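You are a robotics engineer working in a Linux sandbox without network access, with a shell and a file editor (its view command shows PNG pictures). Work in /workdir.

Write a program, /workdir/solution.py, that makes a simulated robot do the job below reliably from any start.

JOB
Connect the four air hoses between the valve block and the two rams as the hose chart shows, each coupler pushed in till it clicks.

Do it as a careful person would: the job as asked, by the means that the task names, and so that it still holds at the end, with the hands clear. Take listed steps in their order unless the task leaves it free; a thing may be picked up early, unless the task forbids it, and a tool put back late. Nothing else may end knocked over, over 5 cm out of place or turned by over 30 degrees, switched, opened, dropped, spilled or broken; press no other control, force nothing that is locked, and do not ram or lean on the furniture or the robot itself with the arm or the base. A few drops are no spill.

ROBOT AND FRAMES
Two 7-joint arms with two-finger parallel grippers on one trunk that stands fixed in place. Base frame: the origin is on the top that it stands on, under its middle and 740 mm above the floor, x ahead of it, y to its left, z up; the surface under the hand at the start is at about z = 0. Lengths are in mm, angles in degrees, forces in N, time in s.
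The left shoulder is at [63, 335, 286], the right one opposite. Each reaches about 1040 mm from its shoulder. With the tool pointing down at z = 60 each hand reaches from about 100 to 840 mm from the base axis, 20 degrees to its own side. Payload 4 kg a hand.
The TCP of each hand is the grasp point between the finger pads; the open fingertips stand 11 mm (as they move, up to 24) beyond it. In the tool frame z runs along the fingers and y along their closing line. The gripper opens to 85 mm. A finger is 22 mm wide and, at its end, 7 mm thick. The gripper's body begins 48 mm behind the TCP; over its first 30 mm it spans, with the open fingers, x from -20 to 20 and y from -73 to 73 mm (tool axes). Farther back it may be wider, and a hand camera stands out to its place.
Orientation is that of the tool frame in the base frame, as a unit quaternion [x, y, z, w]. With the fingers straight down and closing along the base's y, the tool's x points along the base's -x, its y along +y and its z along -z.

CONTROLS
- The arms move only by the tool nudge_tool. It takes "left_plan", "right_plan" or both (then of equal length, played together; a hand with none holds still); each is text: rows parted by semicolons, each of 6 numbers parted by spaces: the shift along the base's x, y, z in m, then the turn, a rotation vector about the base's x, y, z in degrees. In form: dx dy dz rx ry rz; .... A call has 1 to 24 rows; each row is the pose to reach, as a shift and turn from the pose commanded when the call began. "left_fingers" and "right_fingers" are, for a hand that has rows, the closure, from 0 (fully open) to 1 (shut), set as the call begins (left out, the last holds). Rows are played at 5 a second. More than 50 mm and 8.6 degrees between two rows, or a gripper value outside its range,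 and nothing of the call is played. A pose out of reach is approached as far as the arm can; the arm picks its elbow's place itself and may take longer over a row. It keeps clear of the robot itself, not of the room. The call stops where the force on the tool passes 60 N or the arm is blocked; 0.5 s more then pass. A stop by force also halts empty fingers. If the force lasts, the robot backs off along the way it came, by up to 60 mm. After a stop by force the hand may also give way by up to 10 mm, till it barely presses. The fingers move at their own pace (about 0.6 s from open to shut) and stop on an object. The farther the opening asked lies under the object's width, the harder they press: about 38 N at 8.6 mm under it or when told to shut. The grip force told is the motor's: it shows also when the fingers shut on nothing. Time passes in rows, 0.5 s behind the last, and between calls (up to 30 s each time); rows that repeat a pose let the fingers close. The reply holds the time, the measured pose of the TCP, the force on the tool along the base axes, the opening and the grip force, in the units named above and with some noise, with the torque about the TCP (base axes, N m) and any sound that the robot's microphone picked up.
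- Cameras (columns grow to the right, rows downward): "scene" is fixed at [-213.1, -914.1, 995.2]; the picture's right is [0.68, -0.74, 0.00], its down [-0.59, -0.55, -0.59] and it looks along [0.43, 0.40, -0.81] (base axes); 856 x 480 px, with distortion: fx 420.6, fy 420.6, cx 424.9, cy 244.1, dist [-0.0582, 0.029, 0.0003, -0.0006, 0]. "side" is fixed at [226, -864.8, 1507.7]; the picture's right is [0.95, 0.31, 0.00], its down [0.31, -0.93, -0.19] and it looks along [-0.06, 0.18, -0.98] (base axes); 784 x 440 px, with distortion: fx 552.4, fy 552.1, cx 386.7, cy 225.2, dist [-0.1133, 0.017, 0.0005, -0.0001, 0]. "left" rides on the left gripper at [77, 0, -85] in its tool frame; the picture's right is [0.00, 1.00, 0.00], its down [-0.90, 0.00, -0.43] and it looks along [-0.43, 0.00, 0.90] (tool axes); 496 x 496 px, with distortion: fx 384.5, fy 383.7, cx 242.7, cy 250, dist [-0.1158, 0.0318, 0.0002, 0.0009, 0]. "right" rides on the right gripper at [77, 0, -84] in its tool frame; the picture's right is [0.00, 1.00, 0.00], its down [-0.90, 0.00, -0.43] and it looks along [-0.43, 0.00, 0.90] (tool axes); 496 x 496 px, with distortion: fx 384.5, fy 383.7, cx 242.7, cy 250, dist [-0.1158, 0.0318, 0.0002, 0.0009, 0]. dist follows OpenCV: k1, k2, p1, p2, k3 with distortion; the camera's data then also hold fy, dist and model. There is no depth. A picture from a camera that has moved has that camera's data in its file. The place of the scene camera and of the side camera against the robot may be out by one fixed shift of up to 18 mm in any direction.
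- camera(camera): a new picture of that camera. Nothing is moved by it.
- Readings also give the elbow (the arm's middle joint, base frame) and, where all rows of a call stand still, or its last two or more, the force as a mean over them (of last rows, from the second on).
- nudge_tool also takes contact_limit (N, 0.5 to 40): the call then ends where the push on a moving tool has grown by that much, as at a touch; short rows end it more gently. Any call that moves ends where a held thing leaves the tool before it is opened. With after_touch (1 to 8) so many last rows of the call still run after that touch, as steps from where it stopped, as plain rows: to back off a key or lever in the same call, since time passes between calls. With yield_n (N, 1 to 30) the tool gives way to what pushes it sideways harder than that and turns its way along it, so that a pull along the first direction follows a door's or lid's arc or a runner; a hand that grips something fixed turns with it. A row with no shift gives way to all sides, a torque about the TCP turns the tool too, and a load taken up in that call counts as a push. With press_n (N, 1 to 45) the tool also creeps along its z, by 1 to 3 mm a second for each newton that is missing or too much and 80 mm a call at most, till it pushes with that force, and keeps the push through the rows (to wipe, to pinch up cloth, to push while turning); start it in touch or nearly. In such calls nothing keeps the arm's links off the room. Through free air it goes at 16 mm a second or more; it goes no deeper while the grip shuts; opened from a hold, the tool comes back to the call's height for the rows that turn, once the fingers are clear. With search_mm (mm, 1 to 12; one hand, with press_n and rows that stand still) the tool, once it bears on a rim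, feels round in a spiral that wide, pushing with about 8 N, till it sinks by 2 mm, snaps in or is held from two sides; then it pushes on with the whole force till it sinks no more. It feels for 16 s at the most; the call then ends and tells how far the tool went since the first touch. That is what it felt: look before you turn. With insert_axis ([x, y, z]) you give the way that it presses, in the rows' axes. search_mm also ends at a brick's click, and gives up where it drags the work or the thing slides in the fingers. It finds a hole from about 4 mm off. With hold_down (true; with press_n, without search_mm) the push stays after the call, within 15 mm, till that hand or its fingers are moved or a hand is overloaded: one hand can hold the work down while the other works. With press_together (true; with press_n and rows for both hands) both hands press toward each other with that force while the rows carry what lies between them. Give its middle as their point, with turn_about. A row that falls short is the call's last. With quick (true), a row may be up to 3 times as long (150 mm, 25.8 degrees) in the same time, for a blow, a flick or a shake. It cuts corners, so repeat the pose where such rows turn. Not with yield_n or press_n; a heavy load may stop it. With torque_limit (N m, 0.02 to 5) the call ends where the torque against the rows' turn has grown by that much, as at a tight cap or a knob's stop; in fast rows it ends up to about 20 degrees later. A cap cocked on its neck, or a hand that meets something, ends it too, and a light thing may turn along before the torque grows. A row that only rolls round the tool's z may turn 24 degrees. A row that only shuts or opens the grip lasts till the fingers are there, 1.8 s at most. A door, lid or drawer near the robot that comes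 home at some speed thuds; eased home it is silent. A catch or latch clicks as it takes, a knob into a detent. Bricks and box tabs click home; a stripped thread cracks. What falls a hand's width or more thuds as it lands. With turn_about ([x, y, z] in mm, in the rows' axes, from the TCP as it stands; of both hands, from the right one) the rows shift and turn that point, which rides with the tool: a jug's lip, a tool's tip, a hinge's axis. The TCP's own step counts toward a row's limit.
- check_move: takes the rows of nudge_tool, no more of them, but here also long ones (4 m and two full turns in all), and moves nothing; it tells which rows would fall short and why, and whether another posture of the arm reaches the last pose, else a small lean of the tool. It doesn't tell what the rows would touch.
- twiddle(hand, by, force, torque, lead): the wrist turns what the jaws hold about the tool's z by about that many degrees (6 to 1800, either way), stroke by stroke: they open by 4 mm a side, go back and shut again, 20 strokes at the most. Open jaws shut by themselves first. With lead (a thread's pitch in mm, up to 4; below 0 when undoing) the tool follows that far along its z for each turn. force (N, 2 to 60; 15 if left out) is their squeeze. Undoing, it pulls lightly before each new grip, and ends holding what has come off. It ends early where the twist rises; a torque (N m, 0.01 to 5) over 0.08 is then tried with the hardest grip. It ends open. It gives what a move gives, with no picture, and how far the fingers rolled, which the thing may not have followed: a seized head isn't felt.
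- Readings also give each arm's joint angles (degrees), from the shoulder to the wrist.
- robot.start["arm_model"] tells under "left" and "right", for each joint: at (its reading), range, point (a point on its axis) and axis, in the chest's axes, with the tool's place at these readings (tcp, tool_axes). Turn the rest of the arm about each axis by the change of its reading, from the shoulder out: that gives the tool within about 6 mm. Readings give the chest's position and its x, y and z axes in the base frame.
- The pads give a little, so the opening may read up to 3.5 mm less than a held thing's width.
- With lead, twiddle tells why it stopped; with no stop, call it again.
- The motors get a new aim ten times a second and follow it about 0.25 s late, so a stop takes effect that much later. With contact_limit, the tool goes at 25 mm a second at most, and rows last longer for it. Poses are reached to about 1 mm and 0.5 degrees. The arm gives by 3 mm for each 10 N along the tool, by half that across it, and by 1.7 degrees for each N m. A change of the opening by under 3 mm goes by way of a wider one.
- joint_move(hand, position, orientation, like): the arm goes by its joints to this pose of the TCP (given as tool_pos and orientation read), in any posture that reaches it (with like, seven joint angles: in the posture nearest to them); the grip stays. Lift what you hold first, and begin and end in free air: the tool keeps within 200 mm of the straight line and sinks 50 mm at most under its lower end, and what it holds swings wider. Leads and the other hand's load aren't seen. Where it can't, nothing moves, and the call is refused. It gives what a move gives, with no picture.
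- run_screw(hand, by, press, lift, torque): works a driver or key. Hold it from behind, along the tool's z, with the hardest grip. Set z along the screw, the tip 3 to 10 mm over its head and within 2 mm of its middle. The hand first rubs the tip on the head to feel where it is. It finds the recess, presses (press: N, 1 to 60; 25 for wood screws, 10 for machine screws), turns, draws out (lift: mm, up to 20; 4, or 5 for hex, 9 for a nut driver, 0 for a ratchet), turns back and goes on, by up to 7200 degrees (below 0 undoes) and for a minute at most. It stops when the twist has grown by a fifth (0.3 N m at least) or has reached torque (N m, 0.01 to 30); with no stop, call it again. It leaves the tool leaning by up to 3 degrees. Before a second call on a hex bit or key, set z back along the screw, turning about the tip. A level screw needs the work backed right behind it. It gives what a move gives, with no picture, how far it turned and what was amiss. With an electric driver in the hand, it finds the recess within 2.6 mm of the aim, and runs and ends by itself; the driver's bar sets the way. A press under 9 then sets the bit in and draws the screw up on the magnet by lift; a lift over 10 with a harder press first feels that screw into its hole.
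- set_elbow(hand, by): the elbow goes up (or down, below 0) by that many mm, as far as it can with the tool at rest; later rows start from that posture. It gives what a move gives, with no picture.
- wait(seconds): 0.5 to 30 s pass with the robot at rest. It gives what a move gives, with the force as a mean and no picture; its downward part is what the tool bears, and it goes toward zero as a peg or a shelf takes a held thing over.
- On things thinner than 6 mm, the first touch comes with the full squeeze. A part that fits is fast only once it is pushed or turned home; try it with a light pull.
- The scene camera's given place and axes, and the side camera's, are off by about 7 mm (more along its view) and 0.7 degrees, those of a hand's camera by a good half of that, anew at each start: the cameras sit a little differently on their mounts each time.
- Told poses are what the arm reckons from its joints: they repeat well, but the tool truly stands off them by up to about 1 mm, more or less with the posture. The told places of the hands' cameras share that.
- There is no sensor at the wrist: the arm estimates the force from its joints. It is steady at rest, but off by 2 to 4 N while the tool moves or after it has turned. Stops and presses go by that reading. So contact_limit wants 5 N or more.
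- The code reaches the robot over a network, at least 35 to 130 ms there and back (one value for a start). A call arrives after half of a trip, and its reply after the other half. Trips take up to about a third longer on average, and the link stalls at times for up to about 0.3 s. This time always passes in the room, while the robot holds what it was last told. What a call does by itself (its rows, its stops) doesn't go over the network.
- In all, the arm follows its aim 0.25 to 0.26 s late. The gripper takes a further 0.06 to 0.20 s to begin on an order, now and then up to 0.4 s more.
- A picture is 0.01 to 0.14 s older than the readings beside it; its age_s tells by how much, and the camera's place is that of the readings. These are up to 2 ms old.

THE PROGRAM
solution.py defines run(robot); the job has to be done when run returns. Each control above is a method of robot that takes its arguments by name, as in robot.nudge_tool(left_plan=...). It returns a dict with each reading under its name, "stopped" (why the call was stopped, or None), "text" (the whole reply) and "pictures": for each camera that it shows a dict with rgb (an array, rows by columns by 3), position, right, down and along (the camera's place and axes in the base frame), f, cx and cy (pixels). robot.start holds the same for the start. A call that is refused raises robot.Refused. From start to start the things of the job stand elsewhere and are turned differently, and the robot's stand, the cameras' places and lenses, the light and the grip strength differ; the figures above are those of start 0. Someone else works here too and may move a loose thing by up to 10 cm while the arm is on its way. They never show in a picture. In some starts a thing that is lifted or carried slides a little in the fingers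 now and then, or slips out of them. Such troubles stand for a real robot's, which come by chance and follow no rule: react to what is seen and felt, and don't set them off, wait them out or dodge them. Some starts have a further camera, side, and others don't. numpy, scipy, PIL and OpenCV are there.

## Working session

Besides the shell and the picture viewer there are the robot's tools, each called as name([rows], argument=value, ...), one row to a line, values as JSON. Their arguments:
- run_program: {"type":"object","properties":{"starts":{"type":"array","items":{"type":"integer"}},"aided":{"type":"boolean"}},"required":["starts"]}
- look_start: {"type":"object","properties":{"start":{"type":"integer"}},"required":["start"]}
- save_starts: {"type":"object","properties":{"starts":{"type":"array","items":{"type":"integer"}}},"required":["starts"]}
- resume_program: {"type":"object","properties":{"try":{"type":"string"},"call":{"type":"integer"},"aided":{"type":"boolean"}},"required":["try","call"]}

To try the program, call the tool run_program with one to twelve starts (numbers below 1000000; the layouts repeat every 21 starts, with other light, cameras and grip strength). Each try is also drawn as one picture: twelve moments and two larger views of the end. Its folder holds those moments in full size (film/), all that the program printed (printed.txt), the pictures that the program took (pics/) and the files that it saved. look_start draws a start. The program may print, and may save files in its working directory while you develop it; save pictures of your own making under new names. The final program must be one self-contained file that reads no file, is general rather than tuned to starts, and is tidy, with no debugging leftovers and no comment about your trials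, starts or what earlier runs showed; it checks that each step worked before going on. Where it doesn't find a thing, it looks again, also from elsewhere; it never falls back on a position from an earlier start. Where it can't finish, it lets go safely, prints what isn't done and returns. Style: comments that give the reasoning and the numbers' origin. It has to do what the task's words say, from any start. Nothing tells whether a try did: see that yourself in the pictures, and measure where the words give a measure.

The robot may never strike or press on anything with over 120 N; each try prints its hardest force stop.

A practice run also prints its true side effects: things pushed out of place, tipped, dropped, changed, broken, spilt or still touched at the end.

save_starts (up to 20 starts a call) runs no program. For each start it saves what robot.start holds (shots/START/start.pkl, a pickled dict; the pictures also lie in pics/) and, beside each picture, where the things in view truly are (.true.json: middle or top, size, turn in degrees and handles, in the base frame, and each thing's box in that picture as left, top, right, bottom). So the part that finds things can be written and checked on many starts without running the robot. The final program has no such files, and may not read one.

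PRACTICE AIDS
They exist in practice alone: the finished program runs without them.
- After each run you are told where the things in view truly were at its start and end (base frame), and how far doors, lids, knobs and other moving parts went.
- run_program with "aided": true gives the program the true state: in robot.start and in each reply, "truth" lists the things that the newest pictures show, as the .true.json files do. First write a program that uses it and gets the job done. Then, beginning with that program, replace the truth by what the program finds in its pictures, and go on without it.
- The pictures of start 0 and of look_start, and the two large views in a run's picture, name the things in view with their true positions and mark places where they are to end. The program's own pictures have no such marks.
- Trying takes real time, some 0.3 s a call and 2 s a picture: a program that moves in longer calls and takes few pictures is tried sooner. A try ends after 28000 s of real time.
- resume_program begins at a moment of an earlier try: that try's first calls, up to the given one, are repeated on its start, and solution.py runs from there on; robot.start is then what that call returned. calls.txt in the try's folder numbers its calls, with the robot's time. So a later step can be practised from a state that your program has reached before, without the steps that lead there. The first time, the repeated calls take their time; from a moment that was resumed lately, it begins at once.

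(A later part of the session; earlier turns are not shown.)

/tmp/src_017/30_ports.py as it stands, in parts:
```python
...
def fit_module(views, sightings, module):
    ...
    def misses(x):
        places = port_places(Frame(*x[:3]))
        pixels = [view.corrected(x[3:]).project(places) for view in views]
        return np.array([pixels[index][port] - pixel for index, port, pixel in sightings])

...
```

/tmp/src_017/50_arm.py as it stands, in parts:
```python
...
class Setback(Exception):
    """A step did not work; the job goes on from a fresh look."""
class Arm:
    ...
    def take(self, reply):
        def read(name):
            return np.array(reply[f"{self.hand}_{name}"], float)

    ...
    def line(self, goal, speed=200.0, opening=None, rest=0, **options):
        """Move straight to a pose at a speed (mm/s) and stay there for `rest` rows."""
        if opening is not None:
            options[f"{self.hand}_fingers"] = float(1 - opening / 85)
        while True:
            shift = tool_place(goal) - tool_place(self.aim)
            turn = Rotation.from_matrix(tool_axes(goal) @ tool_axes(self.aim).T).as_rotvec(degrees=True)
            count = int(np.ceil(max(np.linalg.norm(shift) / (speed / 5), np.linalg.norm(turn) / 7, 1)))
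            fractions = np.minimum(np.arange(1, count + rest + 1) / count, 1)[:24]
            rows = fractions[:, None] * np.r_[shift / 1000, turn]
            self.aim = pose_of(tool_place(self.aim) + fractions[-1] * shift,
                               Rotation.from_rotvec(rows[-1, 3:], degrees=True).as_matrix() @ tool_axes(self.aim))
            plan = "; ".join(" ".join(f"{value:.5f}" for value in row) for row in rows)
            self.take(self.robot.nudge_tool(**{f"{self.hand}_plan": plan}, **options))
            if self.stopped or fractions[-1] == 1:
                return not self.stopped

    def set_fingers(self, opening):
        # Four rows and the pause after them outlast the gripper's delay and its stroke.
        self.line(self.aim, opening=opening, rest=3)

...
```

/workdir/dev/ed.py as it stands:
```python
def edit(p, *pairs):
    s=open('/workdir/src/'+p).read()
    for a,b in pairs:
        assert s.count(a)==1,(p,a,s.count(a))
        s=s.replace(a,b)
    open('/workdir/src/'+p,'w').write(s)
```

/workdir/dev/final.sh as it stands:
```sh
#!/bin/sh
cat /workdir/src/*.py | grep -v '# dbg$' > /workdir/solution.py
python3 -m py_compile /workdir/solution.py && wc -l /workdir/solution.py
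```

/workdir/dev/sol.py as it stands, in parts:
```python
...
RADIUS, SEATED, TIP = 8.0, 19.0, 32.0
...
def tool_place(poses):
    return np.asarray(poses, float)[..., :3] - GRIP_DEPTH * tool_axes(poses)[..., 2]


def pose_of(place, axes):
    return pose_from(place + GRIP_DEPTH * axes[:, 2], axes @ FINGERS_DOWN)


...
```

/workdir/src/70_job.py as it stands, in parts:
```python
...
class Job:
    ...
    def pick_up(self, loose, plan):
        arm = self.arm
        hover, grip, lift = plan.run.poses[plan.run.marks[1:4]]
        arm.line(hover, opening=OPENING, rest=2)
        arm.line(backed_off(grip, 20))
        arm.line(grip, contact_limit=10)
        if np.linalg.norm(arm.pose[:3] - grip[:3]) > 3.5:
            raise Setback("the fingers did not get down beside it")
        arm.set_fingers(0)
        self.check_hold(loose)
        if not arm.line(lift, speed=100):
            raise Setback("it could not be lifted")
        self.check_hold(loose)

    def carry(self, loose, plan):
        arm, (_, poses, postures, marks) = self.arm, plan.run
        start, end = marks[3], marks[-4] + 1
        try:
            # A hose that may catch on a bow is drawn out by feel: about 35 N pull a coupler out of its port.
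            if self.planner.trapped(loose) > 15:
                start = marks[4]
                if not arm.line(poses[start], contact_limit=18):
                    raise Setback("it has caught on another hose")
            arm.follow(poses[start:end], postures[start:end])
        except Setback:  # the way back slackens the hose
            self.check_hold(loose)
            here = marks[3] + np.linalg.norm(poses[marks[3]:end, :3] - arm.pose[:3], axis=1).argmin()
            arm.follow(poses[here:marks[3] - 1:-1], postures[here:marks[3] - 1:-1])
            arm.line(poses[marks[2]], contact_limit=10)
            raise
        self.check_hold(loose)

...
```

run_program(starts=[63,64,65,66,67,69,71,73,75,76,77,79], aided=true)

```text
start 63: the program ran to its end; ended at 1067 s after 407 calls; force stops 0; side effects: none; picture: runs/021_start63/film.png
truly, at the start (base frame, mm): blue air hose middle [224.0, -239.0, 7.0]; blue coupler middle [229.0, -57.0, 8.0], turned 2.0 degrees; blue coupler middle [179.0, -415.0, 8.0], turned 176.0 degrees; orange air hose middle [292.0, -769.0, 4.0]; orange coupler middle [299.0, -575.0, 8.0], turned -3.0 degrees; orange coupler middle [272.0, -961.0, 8.0], turned 175.0 degrees; green air hose middle [89.0, -711.0, 4.0]; green coupler middle [35.0, -504.0, 8.0], turned 14.0 degrees; green coupler middle [130.0, -920.0, 8.0], turned -168.0 degrees; yellow air hose middle [222.0, -393.0, 4.0]; yellow coupler middle [200.0, -201.0, 8.0], turned 4.0 degrees; yellow coupler middle [233.0, -587.0, 8.0], turned -177.0 degrees; hose chart middle [499.0, -531.0, 183.0], turned -93.0 degrees; star cookie middle [435.0, 75.0, 14.0], turned -60.0 degrees; star cookie middle [325.0, 60.0, 14.0], turned 9.0 degrees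; star cookie middle [430.0, 215.0, 14.0], turned -37.0 degrees
truly, at the end (base frame, mm): blue air hose middle [210.0, -442.0, 30.0]; blue coupler middle [309.0, -402.0, 40.0], turned -90.0 degrees; blue coupler middle [309.0, -483.0, 40.0], turned -91.0 degrees; orange air hose middle [213.0, -613.0, 26.0]; orange coupler middle [309.0, -527.0, 40.0], turned 88.0 degrees; orange coupler middle [309.0, -698.0, 40.0], turned -90.0 degrees; green air hose middle [216.0, -445.0, 28.0]; green coupler middle [309.0, -318.0, 40.0], turned 90.0 degrees; green coupler middle [309.0, -572.0, 40.0], turned 90.0 degrees; yellow air hose middle [212.0, -699.0, 25.0]; yellow coupler middle [309.0, -782.0, 40.0], turned -100.0 degrees; yellow coupler middle [309.0, -618.0, 40.0], turned -91.0 degrees; hose chart middle [499.0, -531.0, 183.0], turned -93.0 degrees
FAULT: dropped in carry 1 at 13/21 z=97
yellow hose: it is not in the fingers
FAULT: deaf
yellow hose: it did not click in
FAULT: dropped in carry 6 at 42/59 z=375
green hose: it is not in the fingers
green hose: the fingers did not get down beside it
green hose: the fingers did not get down beside it
green hose: shifted for a better grip
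All four hoses are connected.

start 64: the program ran to its end; ended at 880 s after 325 calls; force stops 0; side effects: none; picture: runs/021_start64/film.png
truly, at the start (base frame, mm): blue air hose middle [155.0, -244.0, 4.0]; blue coupler middle [122.0, -63.0, 8.0], turned 9.0 degrees; blue coupler middle [176.0, -426.0, 8.0], turned -172.0 degrees; orange air hose middle [297.0, -732.0, 4.0]; orange coupler middle [304.0, -539.0, 8.0], turned -3.0 degrees; orange coupler middle [276.0, -925.0, 8.0], turned 175.0 degrees; green air hose middle [155.0, -727.0, 4.0]; green coupler middle [118.0, -516.0, 8.0], turned 9.0 degrees; green coupler middle [178.0, -939.0, 8.0], turned -173.0 degrees; yellow air hose middle [271.0, -326.0, 4.0]; yellow coupler middle [302.0, -135.0, 8.0], turned -10.0 degrees; yellow coupler middle [227.0, -514.0, 8.0], turned 168.0 degrees; star cookie middle [435.0, 125.0, 14.0], turned -60.0 degrees; star cookie middle [325.0, 110.0, 14.0], turned 9.0 degrees; sugar topper middle [315.0, 195.0, 31.0], turned -90.0 degrees
truly, at the end (base frame, mm): blue air hose middle [211.0, -396.0, 28.0]; blue coupler middle [309.0, -433.0, 40.0], turned -92.0 degrees; blue coupler middle [309.0, -352.0, 40.0], turned -90.0 degrees; orange air hose middle [213.0, -562.0, 25.0]; orange coupler middle [309.0, -648.0, 40.0], turned 82.0 degrees; orange coupler middle [309.0, -478.0, 40.0], turned -91.0 degrees; green air hose middle [215.0, -396.0, 26.0]; green coupler middle [309.0, -268.0, 40.0], turned 94.0 degrees; green coupler middle [309.0, -523.0, 40.0], turned 91.0 degrees; yellow air hose middle [212.0, -650.0, 24.0]; yellow coupler middle [309.0, -568.0, 40.0], turned -86.0 degrees; yellow coupler middle [309.0, -732.0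, 40.0], turned -89.0 degrees; hose chart middle [542.0, -562.0, 183.0], turned -102.0 degrees
FAULT: dropped in carry 0 at 44/65 z=405
yellow hose: it is not in the fingers
FAULT: deaf
green hose: it did not click in
All four hoses are connected.

start 65: the program ran to its end; ended at 1043 s after 378 calls; force stops 0; side effects: none; picture: runs/021_start65/film.png
truly, at the start (base frame, mm): blue air hose middle [274.0, -174.0, 4.0]; blue coupler middle [266.0, 10.0, 8.0], turned -2.0 degrees; blue coupler middle [282.0, -357.0, 8.0], turned -176.0 degrees; orange air hose middle [284.0, -637.0, 4.0]; orange coupler middle [292.0, -444.0, 8.0], turned -3.0 degrees; orange coupler middle [264.0, -830.0, 8.0], turned 175.0 degrees; green air hose middle [165.0, -611.0, 4.0]; green coupler middle [126.0, -401.0, 8.0], turned 10.0 degrees; green coupler middle [190.0, -823.0, 8.0], turned -172.0 degrees; yellow air hose middle [255.0, -269.0, 6.0]; yellow coupler middle [335.0, -94.0, 9.0], turned 149.0 degrees; yellow coupler middle [203.0, -455.0, 8.0], turned -13.0 degrees; hose chart middle [530.0, -457.0, 183.0], turned -80.0 degrees; star cookie middle [435.0, 125.0, 14.0], turned -60.0 degrees; star cookie middle [325.0, 110.0, 14.0], turned 9.0 degrees
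truly, at the end (base frame, mm): blue air hose middle [212.0, -395.0, 23.0]; blue coupler middle [309.0, -433.0, 40.0], turned 104.0 degrees; blue coupler middle [309.0, -352.0, 40.0], turned -87.0 degrees; orange air hose middle [213.0, -562.0, 23.0]; orange coupler middle [309.0, -648.0, 40.0], turned 89.0 degrees; orange coupler middle [309.0, -478.0, 40.0], turned -93.0 degrees; green air hose middle [213.0, -397.0, 28.0]; green coupler middle [309.0, -522.0, 40.0], turned 91.0 degrees; green coupler middle [309.0, -268.0, 40.0], turned 90.0 degrees; yellow air hose middle [212.0, -650.0, 27.0]; yellow coupler middle [309.0, -567.0, 40.0], turned 89.0 degrees; yellow coupler middle [309.0, -732.0, 40.0], turned 90.0 degrees; hose chart middle [530.0, -457.0, 183.0], turned -80.0 degrees
FAULT: deaf
orange hose: it did not click in
FAULT: dropped in carry 7 at 16/60 z=446
green hose: it is not in the fingers
green hose: another hose lies in the fingers' way
FAULT: dropped in carry 8 at 40/66 z=466
green hose: it is not in the fingers
Traceback (most recent call last):

start 66: the program ran to its end; ended at 859 s after 329 calls; force stops 0; side effects: none; picture: runs/021_start66/film.png
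truly, at the start (base frame, mm): blue air hose middle [293.0, -245.0, 4.0]; blue coupler middle [283.0, -62.0, 8.0], turned 2.0 degrees; blue coupler middle [291.0, -429.0, 8.0], turned -180.0 degrees; orange air hose middle [240.0, -709.0, 4.0]; orange coupler middle [230.0, -516.0, 8.0], turned 2.0 degrees; orange coupler middle [237.0, -903.0, 8.0], turned -180.0 degrees; green air hose middle [181.0, -647.0, 4.0]; green coupler middle [186.0, -433.0, 8.0], turned -2.0 degrees; green coupler middle [161.0, -859.0, 8.0], turned 176.0 degrees; yellow air hose middle [229.0, -185.0, 4.0]; yellow coupler middle [239.0, -378.0, 8.0], turned -176.0 degrees; hose chart middle [541.0, -390.0, 183.0], turned -86.0 degrees; star cookie middle [435.0, 175.0, 14.0], turned -60.0 degrees; star cookie middle [325.0, 160.0, 14.0], turned 9.0 degrees; pastry board middle [355.0, 245.0, 4.0], turned -90.0 degrees; sugar topper middle [315.0, 245.0, 31.0], turned -90.0 degrees
truly, at the end (base frame, mm): blue air hose middle [212.0, -345.0, 24.0]; blue coupler middle [309.0, -383.0, 40.0], turned 102.0 degrees; blue coupler middle [309.0, -302.0, 40.0], turned -88.0 degrees; orange air hose middle [213.0, -513.0, 26.0]; orange coupler middle [309.0, -428.0, 40.0], turned -82.0 degrees; orange coupler middle [309.0, -598.0, 40.0], turned -91.0 degrees; green air hose middle [214.0, -345.0, 30.0]; green coupler middle [309.0, -218.0, 40.0], turned 96.0 degrees; green coupler middle [309.0, -473.0, 40.0], turned -91.0 degrees; yellow air hose middle [211.0, -599.0, 31.0]; yellow coupler middle [309.0, -518.0, 40.0], turned -92.0 degrees; yellow coupler middle [309.0, -682.0, 40.0], turned -90.0 degrees
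FAULT: deaf
yellow hose: it did not click in
FAULT: dropped in carry 5 at 6/60 z=238
blue hose: it is not in the fingers
All four hoses are connected.

start 67: the program ran to its end; ended at 961 s after 405 calls; force stops 0; side effects: none; picture: runs/021_start67/film.png
truly, at the start (base frame, mm): blue air hose middle [243.0, -381.0, 4.0]; blue coupler middle [182.0, -208.0, 8.0], turned 18.0 degrees; blue coupler middle [292.0, -558.0, 8.0], turned -164.0 degrees; orange air hose middle [212.0, -687.0, 4.0]; orange coupler middle [180.0, -496.0, 8.0], turned 9.0 degrees; orange coupler middle [232.0, -880.0, 8.0], turned -173.0 degrees; green air hose middle [64.0, -639.0, 4.0]; green coupler middle [61.0, -426.0, 8.0], turned 0.0 degrees; green coupler middle [52.0, -852.0, 8.0], turned 178.0 degrees; yellow air hose middle [305.0, -280.0, 4.0]; yellow coupler middle [316.0, -87.0, 8.0], turned -6.0 degrees; yellow coupler middle [291.0, -474.0, 8.0], turned 177.0 degrees; star cookie middle [435.0, 75.0, 14.0], turned -60.0 degrees; star cookie middle [325.0, 60.0, 14.0], turned 9.0 degrees; sugar topper middle [315.0, 145.0, 31.0], turned -90.0 degrees; pastry board middle [355.0, 145.0, 4.0], turned -90.0 degrees
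truly, at the end (base frame, mm): blue air hose middle [210.0, -443.0, 32.0]; blue coupler middle [309.0, -402.0, 40.0], turned -90.0 degrees; blue coupler middle [309.0, -483.0, 40.0], turned -90.0 degrees; orange air hose middle [213.0, -612.0, 25.0]; orange coupler middle [309.0, -527.0, 39.0], turned 67.0 degrees; orange coupler middle [309.0, -698.0, 40.0], turned -91.0 degrees; green air hose middle [214.0, -445.0, 29.0]; green coupler middle [309.0, -572.0, 40.0], turned -90.0 degrees; green coupler middle [309.0, -318.0, 40.0], turned -89.0 degrees; yellow air hose middle [211.0, -700.0, 29.0]; yellow coupler middle [309.0, -617.0, 40.0], turned -89.0 degrees; yellow coupler middle [309.0, -782.0, 40.0], turned -90.0 degrees; hose chart middle [531.0, -533.0, 183.0], turned -89.0 degrees
yellow hose: the fingers did not get down beside it
yellow hose: the fingers did not get down beside it
FAULT: dropped in carry 3 at 4/7 z=96
yellow hose: it is not in the fingers
yellow hose: the fingers did not get down beside it
FAULT: dropped in carry 4 at 10/16 z=96
yellow hose: it is not in the fingers
FAULT: deaf
yellow hose: it did not click in
blue hose: shifted for a better grip
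All four hoses are connected.

start 69: the program ran to its end; ended at 912 s after 391 calls; force stops 0; side effects: none; picture: runs/021_start69/film.png
truly, at the start (base frame, mm): blue air hose middle [344.0, 144.0, 7.0]; blue coupler middle [181.0, 61.0, 8.0], turned 119.0 degrees; blue coupler middle [519.0, 194.0, 8.0], turned -77.0 degrees; orange air hose middle [520.0, 475.0, 4.0]; orange coupler middle [373.0, 349.0, 8.0], turned 130.0 degrees; orange coupler middle [675.0, 592.0, 8.0], turned -52.0 degrees; green air hose middle [593.0, 449.0, 4.0]; green coupler middle [418.0, 327.0, 8.0], turned 124.0 degrees; green coupler middle [777.0, 558.0, 8.0], turned -58.0 degrees; yellow air hose middle [348.0, 109.0, 4.0]; yellow coupler middle [225.0, -42.0, 8.0], turned 138.0 degrees; yellow coupler middle [476.0, 254.0, 8.0], turned -41.0 degrees; hose chart middle [258.0, 567.0, 183.0], turned 43.0 degrees
truly, at the end (base frame, mm): blue air hose middle [340.0, 215.0, 27.0]; blue coupler middle [242.0, 256.0, 40.0], turned -135.0 degrees; blue coupler middle [299.0, 313.0, 40.0], turned -135.0 degrees; orange air hose middle [460.0, 337.0, 24.0]; orange coupler middle [331.0, 344.0, 40.0], turned 46.0 degrees; orange coupler middle [452.0, 465.0, 40.0], turned 46.0 degrees; green air hose middle [341.0, 219.0, 31.0]; green coupler middle [183.0, 196.0, 40.0], turned 47.0 degrees; green coupler middle [363.0, 376.0, 40.0], turned 48.0 degrees; yellow air hose middle [521.0, 398.0, 21.0]; yellow coupler middle [511.0, 524.0, 40.0], turned 45.0 degrees; yellow coupler middle [395.0, 408.0, 40.0], turned 45.0 degrees; hose chart middle [258.0, 567.0, 183.0], turned 43.0 degrees
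FAULT: deaf
yellow hose: it did not click in
FAULT: dropped in carry 3 at 26/52 z=407
blue hose: it is not in the fingers
FAULT: dropped in carry 4 at 4/48 z=190
blue hose: it is not in the fingers
green hose: the fingers did not get down beside it
green hose: the fingers did not get down beside it
green hose: shifted for a better grip
All four hoses are connected.

start 71: the program ran to its end; ended at 1095 s after 386 calls; force stops 0; side effects: none; picture: runs/021_start71/film.png
truly, at the start (base frame, mm): blue air hose middle [119.0, -359.0, 4.0]; blue coupler middle [140.0, -177.0, 8.0], turned -8.0 degrees; blue coupler middle [86.0, -539.0, 8.0], turned 171.0 degrees; orange air hose middle [272.0, -792.0, 6.0]; orange coupler middle [100.0, -707.0, 8.0], turned -120.0 degrees; orange coupler middle [458.0, -843.0, 8.0], turned 76.0 degrees; green air hose middle [172.0, -723.0, 4.0]; green coupler middle [249.0, -523.0, 8.0], turned -24.0 degrees; green coupler middle [90.0, -920.0, 8.0], turned 159.0 degrees; yellow air hose middle [258.0, -238.0, 4.0]; yellow coupler middle [254.0, -45.0, 8.0], turned 0.0 degrees; yellow coupler middle [250.0, -432.0, 8.0], turned 179.0 degrees; star cookie middle [435.0, 125.0, 14.0], turned -60.0 degrees; star cookie middle [325.0, 110.0, 14.0], turned 9.0 degrees; pastry board middle [355.0, 195.0, 4.0], turned -90.0 degrees; sugar topper middle [315.0, 195.0, 31.0], turned -90.0 degrees
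truly, at the end (base frame, mm): blue air hose middle [211.0, -396.0, 27.0]; blue coupler middle [309.0, -433.0, 40.0], turned -91.0 degrees; blue coupler middle [309.0, -352.0, 40.0], turned -90.0 degrees; orange air hose middle [212.0, -563.0, 31.0]; orange coupler middle [309.0, -648.0, 40.0], turned 90.0 degrees; orange coupler middle [309.0, -478.0, 40.0], turned 90.0 degrees; green air hose middle [215.0, -395.0, 24.0]; green coupler middle [309.0, -522.0, 40.0], turned -87.0 degrees; green coupler middle [309.0, -268.0, 40.0], turned -89.0 degrees; yellow air hose middle [212.0, -650.0, 26.0]; yellow coupler middle [309.0, -568.0, 40.0], turned -89.0 degrees; yellow coupler middle [309.0, -732.0, 40.0], turned -91.0 degrees; hose chart middle [552.0, -523.0, 183.0], turned -89.0 degrees
FAULT: deaf
green hose: it did not click in
FAULT: dropped in carry 4 at 5/20 z=95
yellow hose: it is not in the fingers
FAULT: dropped in carry 6 at 4/53 z=188
orange hose: it is not in the fingers
blue hose: shifted for a better grip
All four hoses are connected.

start 73: the program ran to its end; ended at 967 s after 351 calls; force stops 0; side effects: none; picture: runs/021_start73/film.png
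truly, at the start (base frame, mm): blue air hose middle [239.0, -228.0, 4.0]; blue coupler middle [289.0, -51.0, 8.0], turned -17.0 degrees; blue coupler middle [177.0, -400.0, 8.0], turned 161.0 degrees; orange air hose middle [265.0, -679.0, 4.0]; orange coupler middle [303.0, -489.0, 8.0], turned -12.0 degrees; orange coupler middle [215.0, -866.0, 8.0], turned 166.0 degrees; green air hose middle [122.0, -675.0, 4.0]; green coupler middle [88.0, -464.0, 8.0], turned 8.0 degrees; green coupler middle [141.0, -888.0, 8.0], turned -174.0 degrees; yellow air hose middle [298.0, -209.0, 4.0]; yellow coupler middle [339.0, -20.0, 8.0], turned -18.0 degrees; yellow coupler middle [268.0, -400.0, 8.0], turned 175.0 degrees; hose chart middle [543.0, -553.0, 183.0], turned -76.0 degrees; star cookie middle [435.0, 125.0, 14.0], turned -60.0 degrees; star cookie middle [325.0, 110.0, 14.0], turned 9.0 degrees; pastry board middle [355.0, 195.0, 4.0], turned -90.0 degrees
truly, at the end (base frame, mm): blue air hose middle [210.0, -394.0, 30.0]; blue coupler middle [310.0, -352.0, 40.0], turned -90.0 degrees; blue coupler middle [309.0, -433.0, 40.0], turned -90.0 degrees; orange air hose middle [212.0, -564.0, 27.0]; orange coupler middle [309.0, -648.0, 40.0], turned 16.0 degrees; orange coupler middle [309.0, -478.0, 40.0], turned -92.0 degrees; green air hose middle [214.0, -396.0, 27.0]; green coupler middle [309.0, -268.0, 40.0], turned 90.0 degrees; green coupler middle [309.0, -522.0, 40.0], turned 78.0 degrees; yellow air hose middle [212.0, -649.0, 28.0]; yellow coupler middle [309.0, -568.0, 40.0], turned 90.0 degrees; yellow coupler middle [309.0, -732.0, 40.0], turned 90.0 degrees; hose chart middle [543.0, -553.0, 183.0], turned -76.0 degrees
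FAULT: dropped in carry 0 at 60/71 z=243
yellow hose: it is not in the fingers
FAULT: deaf
yellow hose: it did not click in
FAULT: dropped in carry 8 at 56/62 z=154
blue hose: it is not in the fingers
All four hoses are connected.

start 75: the program ran to its end; ended at 842 s after 356 calls; force stops 0; side effects: none; picture: runs/021_start75/film.png
truly, at the start (base frame, mm): blue air hose middle [377.0, 112.0, 4.0]; blue coupler middle [262.0, -31.0, 8.0], turned 140.0 degrees; blue coupler middle [502.0, 247.0, 8.0], turned -42.0 degrees; orange air hose middle [565.0, 504.0, 4.0]; orange coupler middle [445.0, 352.0, 8.0], turned 141.0 degrees; orange coupler middle [695.0, 648.0, 8.0], turned -41.0 degrees; green air hose middle [513.0, 347.0, 4.0]; green coupler middle [398.0, 166.0, 8.0], turned 147.0 degrees; green coupler middle [638.0, 519.0, 8.0], turned -35.0 degrees; yellow air hose middle [243.0, 228.0, 4.0]; yellow coupler middle [122.0, 77.0, 8.0], turned 140.0 degrees; yellow coupler middle [374.0, 370.0, 8.0], turned -42.0 degrees; hose chart middle [264.0, 576.0, 183.0], turned 37.0 degrees
truly, at the end (base frame, mm): blue air hose middle [339.0, 215.0, 22.0]; blue coupler middle [242.0, 255.0, 39.0], turned -147.0 degrees; blue coupler middle [299.0, 313.0, 40.0], turned 45.0 degrees; orange air hose middle [460.0, 336.0, 28.0]; orange coupler middle [331.0, 344.0, 40.0], turned 3.0 degrees; orange coupler middle [451.0, 465.0, 40.0], turned -134.0 degrees; green air hose middle [340.0, 220.0, 28.0]; green coupler middle [183.0, 196.0, 40.0], turned -134.0 degrees; green coupler middle [363.0, 376.0, 40.0], turned -135.0 degrees; yellow air hose middle [521.0, 397.0, 32.0]; yellow coupler middle [395.0, 408.0, 40.0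], turned -135.0 degrees; yellow coupler middle [511.0, 524.0, 40.0], turned -135.0 degrees; hose chart middle [264.0, 576.0, 183.0], turned 37.0 degrees
FAULT: dropped in carry 0 at 38/46 z=194
orange hose: it is not in the fingers
FAULT: dropped in carry 3 at 11/62 z=355
yellow hose: it is not in the fingers
yellow hose: another hose lies in the fingers' way
yellow hose: shifted for a better grip
FAULT: deaf
yellow hose: it did not click in
All four hoses are connected.

start 76: the program ran to its end; ended at 853 s after 351 calls; force stops 0; side effects: none; picture: runs/021_start76/film.png
truly, at the start (base frame, mm): blue air hose middle [302.0, 225.0, 7.0]; blue coupler middle [228.0, 57.0, 8.0], turned 152.0 degrees; blue coupler middle [397.0, 381.0, 8.0], turned -32.0 degrees; orange air hose middle [463.0, 468.0, 4.0]; orange coupler middle [328.0, 328.0, 8.0], turned 134.0 degrees; orange coupler middle [590.0, 613.0, 8.0], turned -34.0 degrees; green air hose middle [568.0, 408.0, 4.0]; green coupler middle [424.0, 250.0, 8.0], turned 137.0 degrees; green coupler middle [722.0, 556.0, 8.0], turned -45.0 degrees; yellow air hose middle [251.0, 112.0, 4.0]; yellow coupler middle [149.0, -53.0, 8.0], turned 148.0 degrees; yellow coupler middle [362.0, 270.0, 8.0], turned -32.0 degrees; hose chart middle [269.0, 587.0, 183.0], turned 42.0 degrees
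truly, at the end (base frame, mm): blue air hose middle [340.0, 215.0, 28.0]; blue coupler middle [299.0, 312.0, 40.0], turned -119.0 degrees; blue coupler middle [242.0, 256.0, 40.0], turned 45.0 degrees; orange air hose middle [460.0, 336.0, 26.0]; orange coupler middle [451.0, 465.0, 40.0], turned -130.0 degrees; orange coupler middle [331.0, 345.0, 40.0], turned -135.0 degrees; green air hose middle [341.0, 218.0, 32.0]; green coupler middle [183.0, 196.0, 40.0], turned 46.0 degrees; green coupler middle [363.0, 376.0, 40.0], turned 46.0 degrees; yellow air hose middle [522.0, 397.0, 29.0]; yellow coupler middle [394.0, 408.0, 40.0], turned 46.0 degrees; yellow coupler middle [511.0, 525.0, 40.0], turned 45.0 degrees; hose chart middle [269.0, 587.0, 183.0], turned 42.0 degrees
FAULT: dropped in carry 0 at 33/52 z=362
orange hose: it is not in the fingers
FAULT: deaf
blue hose: it did not click in
green hose: the fingers did not get down beside it
green hose: the fingers did not get down beside it
FAULT: dropped in carry 8 at 2/5 z=95
green hose: it is not in the fingers
All four hoses are connected.

start 77: the program ran to its end; ended at 1184 s after 408 calls; force stops 0; side effects: none; picture: runs/021_start77/film.png
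truly, at the start (base frame, mm): blue air hose middle [198.0, -239.0, 4.0]; blue coupler middle [240.0, -62.0, 8.0], turned 170.0 degrees; blue coupler middle [119.0, -404.0, 8.0], turned -29.0 degrees; orange air hose middle [256.0, -760.0, 4.0]; orange coupler middle [261.0, -566.0, 8.0], turned -2.0 degrees; orange coupler middle [238.0, -952.0, 8.0], turned 176.0 degrees; green air hose middle [18.0, -660.0, 4.0]; green coupler middle [1.0, -447.0, 8.0], turned 3.0 degrees; green coupler middle [20.0, -873.0, 8.0], turned -178.0 degrees; yellow air hose middle [187.0, -289.0, 7.0]; yellow coupler middle [123.0, -106.0, 8.0], turned 17.0 degrees; yellow coupler middle [243.0, -474.0, 8.0], turned -161.0 degrees; hose chart middle [506.0, -602.0, 183.0], turned -94.0 degrees; star cookie middle [385.0, 75.0, 14.0], turned -60.0 degrees; star cookie middle [275.0, 60.0, 14.0], turned 9.0 degrees; pastry board middle [305.0, 145.0, 4.0], turned -90.0 degrees
truly, at the end (base frame, mm): blue air hose middle [181.0, -157.0, 8.0]; blue coupler middle [201.0, 25.0, 16.0], turned 177.0 degrees; blue coupler middle [168.0, -341.0, 8.0], turned -5.0 degrees; orange air hose middle [163.0, -613.0, 24.0]; orange coupler middle [259.0, -527.0, 40.0], turned 89.0 degrees; orange coupler middle [259.0, -698.0, 40.0], turned -92.0 degrees; green air hose middle [167.0, -444.0, 23.0]; green coupler middle [259.0, -318.0, 40.0], turned -90.0 degrees; green coupler middle [259.0, -572.0, 40.0], turned 88.0 degrees; yellow air hose middle [160.0, -700.0, 31.0]; yellow coupler middle [259.0, -618.0, 40.0], turned -89.0 degrees; yellow coupler middle [259.0, -782.0, 40.0], turned -90.0 degrees
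FAULT: deaf
yellow hose: it did not click in
yellow hose: another hose lies in the fingers' way
FAULT: dropped in carry 4 at 2/5 z=95
yellow hose: it is not in the fingers
FAULT: dropped in carry 6 at 7/62 z=250
blue hose: it is not in the fingers
blue hose: it cannot be reached
blue hose: it cannot be reached
blue hose: it cannot be reached
Traceback (most recent call last):

start 79: the program ran to its end; ended at 854 s after 340 calls; force stops 0; side effects: none; picture: runs/021_start79/film.png
truly, at the start (base frame, mm): blue air hose middle [249.0, -419.0, 4.0]; blue coupler middle [193.0, -244.0, 8.0], turned 17.0 degrees; blue coupler middle [293.0, -598.0, 8.0], turned -165.0 degrees; orange air hose middle [155.0, -681.0, 7.0]; orange coupler middle [210.0, -495.0, 8.0], turned -20.0 degrees; orange coupler middle [98.0, -866.0, 8.0], turned 164.0 degrees; green air hose middle [185.0, -692.0, 4.0]; green coupler middle [132.0, -486.0, 8.0], turned 12.0 degrees; green coupler middle [210.0, -903.0, 8.0], turned -177.0 degrees; yellow air hose middle [200.0, -385.0, 4.0]; yellow coupler middle [148.0, -198.0, 8.0], turned 14.0 degrees; yellow coupler middle [236.0, -575.0, 8.0], turned -170.0 degrees; star cookie middle [435.0, 75.0, 14.0], turned -60.0 degrees; pastry board middle [355.0, 145.0, 4.0], turned -90.0 degrees; star cookie middle [430.0, 215.0, 14.0], turned -37.0 degrees
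truly, at the end (base frame, mm): blue air hose middle [210.0, -445.0, 31.0]; blue coupler middle [309.0, -402.0, 40.0], turned -91.0 degrees; blue coupler middle [309.0, -483.0, 40.0], turned -89.0 degrees; orange air hose middle [212.0, -613.0, 28.0]; orange coupler middle [309.0, -528.0, 40.0], turned -90.0 degrees; orange coupler middle [309.0, -698.0, 40.0], turned -90.0 degrees; green air hose middle [214.0, -445.0, 29.0]; green coupler middle [309.0, -318.0, 40.0], turned 93.0 degrees; green coupler middle [309.0, -573.0, 40.0], turned -105.0 degrees; yellow air hose middle [211.0, -700.0, 26.0]; yellow coupler middle [309.0, -618.0, 40.0], turned -89.0 degrees; yellow coupler middle [309.0, -782.0, 40.0], turned -96.0 degrees; hose chart middle [543.0, -624.0, 183.0], turned -94.0 degrees
FAULT: deaf
yellow hose: it did not click in
FAULT: dropped in carry 7 at 2/7 z=93
blue hose: it is not in the fingers
FAULT: dropped in carry 8 at 29/58 z=407
blue hose: it is not in the fingers
blue hose: it cannot be reached
All four hoses are connected.
```

```bash
cd /workdir; for s in 65 77; do tail -4 runs/021_start$s/log.txt | cut -c1-150;  grep 'real=' runs/021_start$s/log.txt | tail -1 | cut -c1-60; done; for s in 63 67 69 76; do echo == $s; grep -B9 'did not get down' runs/021_start$s/log.txt | grep -E '^measured|^taken|nudge' | sed 's/real=[^ ]* //; s/way yaws.*//; s/q=.*dq=[0-9]*//' | cut -c1-150 | head -12; done
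```

```text
  File "/workdir/dev/spy.py", line 11, in call
    if s.n > 520 or t - s.t0 > 2700: raise RuntimeError('dev guard: too many calls or too long')
                                     ^^^^^^^^^^^^^^^^^^^^^^^^^^^^^^^^^^^^^^^^^^^^^^^^^^^^^^^^^^^
RuntimeError: dev guard: too many calls or too long
  #378 joint r t=1043 real=3.0/2700 p=[ 318.7 -370.2  272.3]
  File "/workdir/dev/spy.py", line 11, in call
    if s.n > 520 or t - s.t0 > 2700: raise RuntimeError('dev guard: too many calls or too long')
                                     ^^^^^^^^^^^^^^^^^^^^^^^^^^^^^^^^^^^^^^^^^^^^^^^^^^^^^^^^^^^
RuntimeError: dev guard: too many calls or too long
  #408 joint r t=1184 real=8.2/2705 p=[ 131. -220.  417.] F=
== 63
measured [ -95.8 -660.3   -1.1  198.5   -4.4    0. ] guess [ -93.3 -660.4    8.   198.9    0.     0. ]
taken 0 0 0 [ 0.  0. -1.  0.  5.  0.] 
  #259 nudge r t=656 p=[-111.3 -666.2  100.8] F=[-0.2  0.2 -3.9] w=27.2   
  #260 nudge r t=657 p=[-101.2 -662.7   36.6] F=[-1.  -0.4 -3.9] w=27.2   
  #261 nudge r t=659 p=[ -98.7 -661.9   21.5] F=[ 1.8 -2.1  2.9] w=27.2  stopped in row 1 (right hand): the force on the tool changed by as much as wa
measured [ -96.  -660.4   -2.2  198.4   -4.8    0. ] guess [ -93.6 -660.7    8.   199.3    0.     0. ]
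taken 0 0 0 [ 0.   0.  -1.1 -0.   5.   0. ] 
  #281 nudge r t=740 p=[-112.8 -666.3   99.3] F=[ 1.4 -0.9 -0.7] w=27.2   
  #282 nudge r t=740 p=[-102.1 -662.8   35.5] F=[-0.2  0.5  2. ] w=27.2   
  #283 nudge r t=742 p=[ -99.5 -662.3   20.7] F=[-0.5 -0.3  8.3] w=27.6   
== 67
measured [  66.4 -870.2    8.   252.5   -0.     0. ] guess [  66.8 -873.5    8.   250.     0.     0. ]
taken 10 7 0 [ 0.  0.  0. -0. -0.  0.] 
  #125 nudge r t=356 p=[  66.5 -870.3  110.8] F=[-0.9 -0.8 -1.7] w=27.2   
  #126 nudge r t=357 p=[  67.4 -870.5   45.7] F=[-1.6  0.9 -0.9] w=27.2   
  #127 nudge r t=359 p=[  65.3 -871.4   34.2] F=[1.1 0.1 1.8] w=27.5  stopped in row 1 (right hand): the force on the tool changed by as much as was a
measured [  66.  -870.1    8.   252.    -0.     0. ] guess [  65.5 -872.5    8.   250.3    0.     0. ]
taken 6 7 0 [ 0.  0.  0. -0. -0.  0.] 
  #142 nudge r t=397 p=[  66.1 -870.4  110.4] F=[ 1.6 -0.3  0.7] w=27.5   
  #143 nudge r t=398 p=[  67.2 -870.1   45.4] F=[ 1.1 -0.2 -0.8] w=27.5   
  #144 nudge r t=400 p=[  64.8 -873.5   32.6] F=[-2.4 -2.3  8.6] w=27.9   
measured [ 129.1 -904.5    3.6  265.7   -3.7    0. ] guess [ 128.9 -905.2    8.   263.7    0.     0. ]
taken 0 7 0 [ 0.  0.  0. -0. -0.  0.] 
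== 69
measured [771.5 553.9   4.3  32.6  -0.9   0. ] guess [769.8 553.1   8.   32.8   0.    0. ]
taken 0 4 0 [-1.  -0.  -0.3  0.  -7.   0. ] 
  #283 nudge l t=664 p=[763.4 549.1 106.3] F=[-0.4  1.9  1.3] w=27.5   
  #284 nudge l t=665 p=[769.  552.9  41.6] F=[0.4 3.2 1.7] w=27.5   
  #285 nudge l t=666 p=[771.5 552.9  25.7] F=[-1.3  0.4  5. ] w=27.5   
measured [772.1 553.9   3.4  32.5  -0.6   0. ] guess [770.2 552.9   8.   33.1   0.    0. ]
taken 0 4 0 [-1.  -0.  -0.4 -0.  -7.   0. ] 
  #299 nudge l t=708 p=[763.  548.4 105.3] F=[-1.8 -0.3 -1. ] w=27.2   
  #300 nudge l t=709 p=[769.8 552.   40.7] F=[-2.3 -0.4 -0.9] w=27.2   
  #301 nudge l t=710 p=[771.  553.2  25.5] F=[-0.6  0.6  6.8] w=27.2   
== 76
measured [717.6 551.4   3.6  45.8  -0.2   0. ] guess [715.3 550.    8.   46.3   0.    0. ]
taken 0 4 0 [-1.  -0.  -0.4 -0.  -7.   0. ] 
  #243 nudge l t=599 p=[709.7 544.  105.1] F=[ 0.6 -2.1  2.3] w=27.2   
  #244 nudge l t=600 p=[715.4 549.3  40.6] F=[ 0.5 -1.   1.8] w=27.2   
  #245 nudge l t=601 p=[716.8 550.7  25.4] F=[-1.2 -1.9  6.7] w=27.2   
measured [717.6 551.2   3.7  45.8  -0.2   0. ] guess [715.7 550.7   8.   45.9   0.    0. ]
taken 0 4 0 [-1.  -0.  -0.4 -0.  -7.   0. ] 
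  #259 nudge l t=641 p=[710.2 543.2 105.1] F=[0.4 0.1 0.3] w=27.2   
  #260 nudge l t=642 p=[714.8 548.6  40.9] F=[0.8 0.2 1.2] w=27.2   
  #261 nudge l t=644 p=[716.8 550.   25.4] F=[-1.7 -2.   5.1] w=26.8   
```

```bash
cd /workdir && python3 - <<'EOF'
import sys; sys.path.insert(0,'dev')
from ed import edit
edit('70_job.py',
('''        if np.linalg.norm(arm.pose[:3] - grip[:3]) > 3.5:
''','''        # What seemed to droop over the table's edge may lie on it after all; then the table stops the fingers.
        if np.linalg.norm(arm.pose[:3] - grip[:3]) > 3.5 + np.clip(RADIUS - grip[2], 0, 6):
'''),
('''            # A hose that may catch on a bow is drawn out by feel: about 35 N pull a coupler out of its port.
''','''            # A hose that may catch on a bow is drawn out by feel: lifting a bow by about 35 N unplugs it.
'''),
)
edit('30_ports.py',
('''        return np.array([pixels[index][port] - pixel for index, port, pixel in sightings])''',
 '''        return np.reshape([pixels[index][port] - pixel for index, port, pixel in sightings], (-1, 2))'''))
edit('50_arm.py',
('''            self.take(self.robot.nudge_tool(**{f"{self.hand}_plan": plan}, **options))
''','''            try:
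                self.take(self.robot.nudge_tool(**{f"{self.hand}_plan": plan}, **options))
            except self.robot.Refused as refusal:
                raise Setback(f"a move was refused ({refusal})") from refusal
            if not self.stopped:
                self.aim = aim
'''),
('''            self.aim = pose_of(tool_place(self.aim) + fractions[-1] * shift,
                               Rotation''','''            aim = pose_of(tool_place(self.aim) + fractions[-1] * shift,
                          Rotation'''))
EOF
sh dev/final.sh; awk 'length>120{print FILENAME": "FNR": "$0}' src/*.py | grep -v '# dbg$'
python3 - <<'EOF'
import ast,re
s=open('/workdir/solution.py').read(); t=ast.parse(s)
names=set()
for n in ast.walk(t):
    if isinstance(n,(ast.FunctionDef,ast.ClassDef)): names.add(n.name)
    if isinstance(n,ast.Name) and isinstance(n.ctx,ast.Store): names.add(n.id)
    if isinstance(n,ast.Attribute) and isinstance(n.ctx,ast.Store): names.add(n.attr)
    if isinstance(n,ast.alias): names.add((n.asname or n.name).split('.')[0])
    if isinstance(n,ast.arg): names.add(n.arg)
print([n for n in names if len(re.findall(r'\b'+n+r'\b',s))<2])
for f in ast.walk(t):
    if isinstance(f,ast.FunctionDef):
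        loads={n.id for n in ast.walk(f) if isinstance(n,ast.Name) and isinstance(n.ctx,ast.Load)}
        un={n.id for n in ast.walk(f) if isinstance(n,ast.Name) and isinstance(n.ctx,ast.Store)}|{a.arg for a in f.args.args}
        un-=loads|{'_','self'}
        if un: print(f.name,un)
EOF
```

```text
1680 /workdir/solution.py
src/35_couplers.py: 96:         x = least_squares(residuals, x, lambda x, *more: approx_fprime(x, residuals, 0.1, *more), args=(samples, softness),
src/40_kin.py: 135:         return [self.column, (self.shoulder, elbow, LINK_RADIUS + 15), (elbow, wrist, LINK_RADIUS + 15), (wrist, place, 110)]
src/40_kin.py: 272:             vias[..., 5] = np.copysign(np.maximum(np.abs(vias[..., 5]), 30), vias[..., 5])  # no halt with a straight wrist
src/60_plan.py: 174:                 middles = hover + np.c_[[0.35, 0.8], [0.35, 0.8], [0, 0], shares, [0.3, 0.6], [0.3, 0.6]] * (end - hover)
src/60_plan.py: 220:         goals = np.c_[places, yaw + wrap(np.degrees(np.arctan2(out[:, 1], out[:, 0])) - yaw), np.zeros((len(places), 2))]
src/70_job.py: 21:         others *= ~silhouette(view, around(loose.pose, grid_of((-15, TIP + 2), (-9.5, 9.5), (-7, 7)))) | bool(loose.lead)
src/70_job.py: 259:                 if not self.last_resort and self.planner.entered(loose) is None and obstruction(views, loose, grip) > 20:
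['force']
__init__ {'now'}
```

```bash
cd /workdir; ls; ls src dev; awk 'length>120 {print FILENAME": "FNR": "$0}' src/*.py; grep -n "self.force\|now" src/40_kin.py src/50_arm.py src/70_job.py | head -30; cat dev/final.sh
```

```text
__pycache__
dev
pics
runs
shots
solution.py
src
start0
tmp_a.png
view
dev:
__pycache__
build.sh
camu.py
cases.py
ed.py
final.sh
frames.pkl
grid.py
judge.py
kin.py
lib0.py
montage.py
rp.py
sol.py
spy.py
stub.py
stub_fault.py
t1.py
t10.py
t11.py
t12.py
t13.py
t14.py
t15.py
t16.py
t17.py
t18.py
t19.py
t2.py
t20.py
t21.py
t22.py
t23.py
t24.py
t25.py
t26.py
t27.py
t3.py
t4.py
t5.py
t6.py
t7.py
t8.py
t9.py
truth.py

src:
00_head.py
10_view.py
20_find.py
30_ports.py
35_couplers.py
40_kin.py
50_arm.py
60_plan.py
70_job.py
src/35_couplers.py: 96:         x = least_squares(residuals, x, lambda x, *more: approx_fprime(x, residuals, 0.1, *more), args=(samples, softness),
src/40_kin.py: 135:         return [self.column, (self.shoulder, elbow, LINK_RADIUS + 15), (elbow, wrist, LINK_RADIUS + 15), (wrist, place, 110)]
src/40_kin.py: 272:             vias[..., 5] = np.copysign(np.maximum(np.abs(vias[..., 5]), 30), vias[..., 5])  # no halt with a straight wrist
src/60_plan.py: 174:                 middles = hover + np.c_[[0.35, 0.8], [0.35, 0.8], [0, 0], shares, [0.3, 0.6], [0.3, 0.6]] * (end - hover)
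src/60_plan.py: 220:         goals = np.c_[places, yaw + wrap(np.degrees(np.arctan2(out[:, 1], out[:, 0])) - yaw), np.zeros((len(places), 2))]
src/70_job.py: 21:         others *= ~silhouette(view, around(loose.pose, grid_of((-15, TIP + 2), (-9.5, 9.5), (-7, 7)))) | bool(loose.lead)
src/70_job.py: 103:             print(module.origin, module.yaw, error, [(i, k, round(float(m), 1)) for (i, k, _), m in zip(sightings, misses)])  # dbg
src/70_job.py: 195:                 print("  ", loose.colour, round(loose.lead), self.module.local(loose.pose[:3]), round(wrap(loose.pose[3] - self.module.yaw)), f"cost {cost:.1f}", plan and (round(float(plan.cost), 1), plan.port, int(plan.roll), plan.held[4:]))  # dbg
src/70_job.py: 258:                 print("taken", obstruction(views, loose, grip), here.port, here.roll, here.held, "way yaws", np.round(wrap(here.run.poses[here.run.marks][:, 3] - self.module.yaw)), "top", here.run.poses[:, 2].max())  # dbg
src/70_job.py: 259:                 if not self.last_resort and self.planner.entered(loose) is None and obstruction(views, loose, grip) > 20:
src/70_job.py: 413:                 print("  seat", port, view.inside(view.project(seat[:3]), 25) and round(short_of_seat([view], colour, seat), 1))  # dbg
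src/40_kin.py:106:        points, axes, now = (np.array(model[key], float) for key in ("point", "axis", "at"))
src/40_kin.py:148:        unknown = np.minimum(np.maximum(np.minimum(680 - np.abs(y), x + 560), z - 365), y + 720)
src/40_kin.py:150:        return (np.min([room, chart, 320 - x, unknown, module], 0) - radii).min(-1)
src/40_kin.py:219:    def plan(self, waypoints, joints_now, from_here=False, spare=1.0):
src/40_kin.py:230:            joints[0], strain[0] = joints_now, np.r_[0.0, np.full(strain.shape[1] - 1, np.inf)]
src/40_kin.py:234:        cost = strain[0, states[0]] + np.abs(joints[0, states[0]] - joints_now).sum(-1) / 80
src/50_arm.py:23:        self.joints, self.force, self.width = read("joint angles"), read("contact_force"), float(read("width"))
src/70_job.py:36:    # -------------------------------------------------------------- getting to know the place
src/70_job.py:85:            # The arms stand elsewhere now, and hide other things.
src/70_job.py:125:            # The more nearly a coupler is seen from above, the less its unknown height matters.
src/70_job.py:209:            self.plugged.add(port)  # for now; the last look at the ports will tell
#!/bin/sh
cat /workdir/src/*.py | grep -v '# dbg$' > /workdir/solution.py
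python3 -m py_compile /workdir/solution.py && wc -l /workdir/solution.py
```

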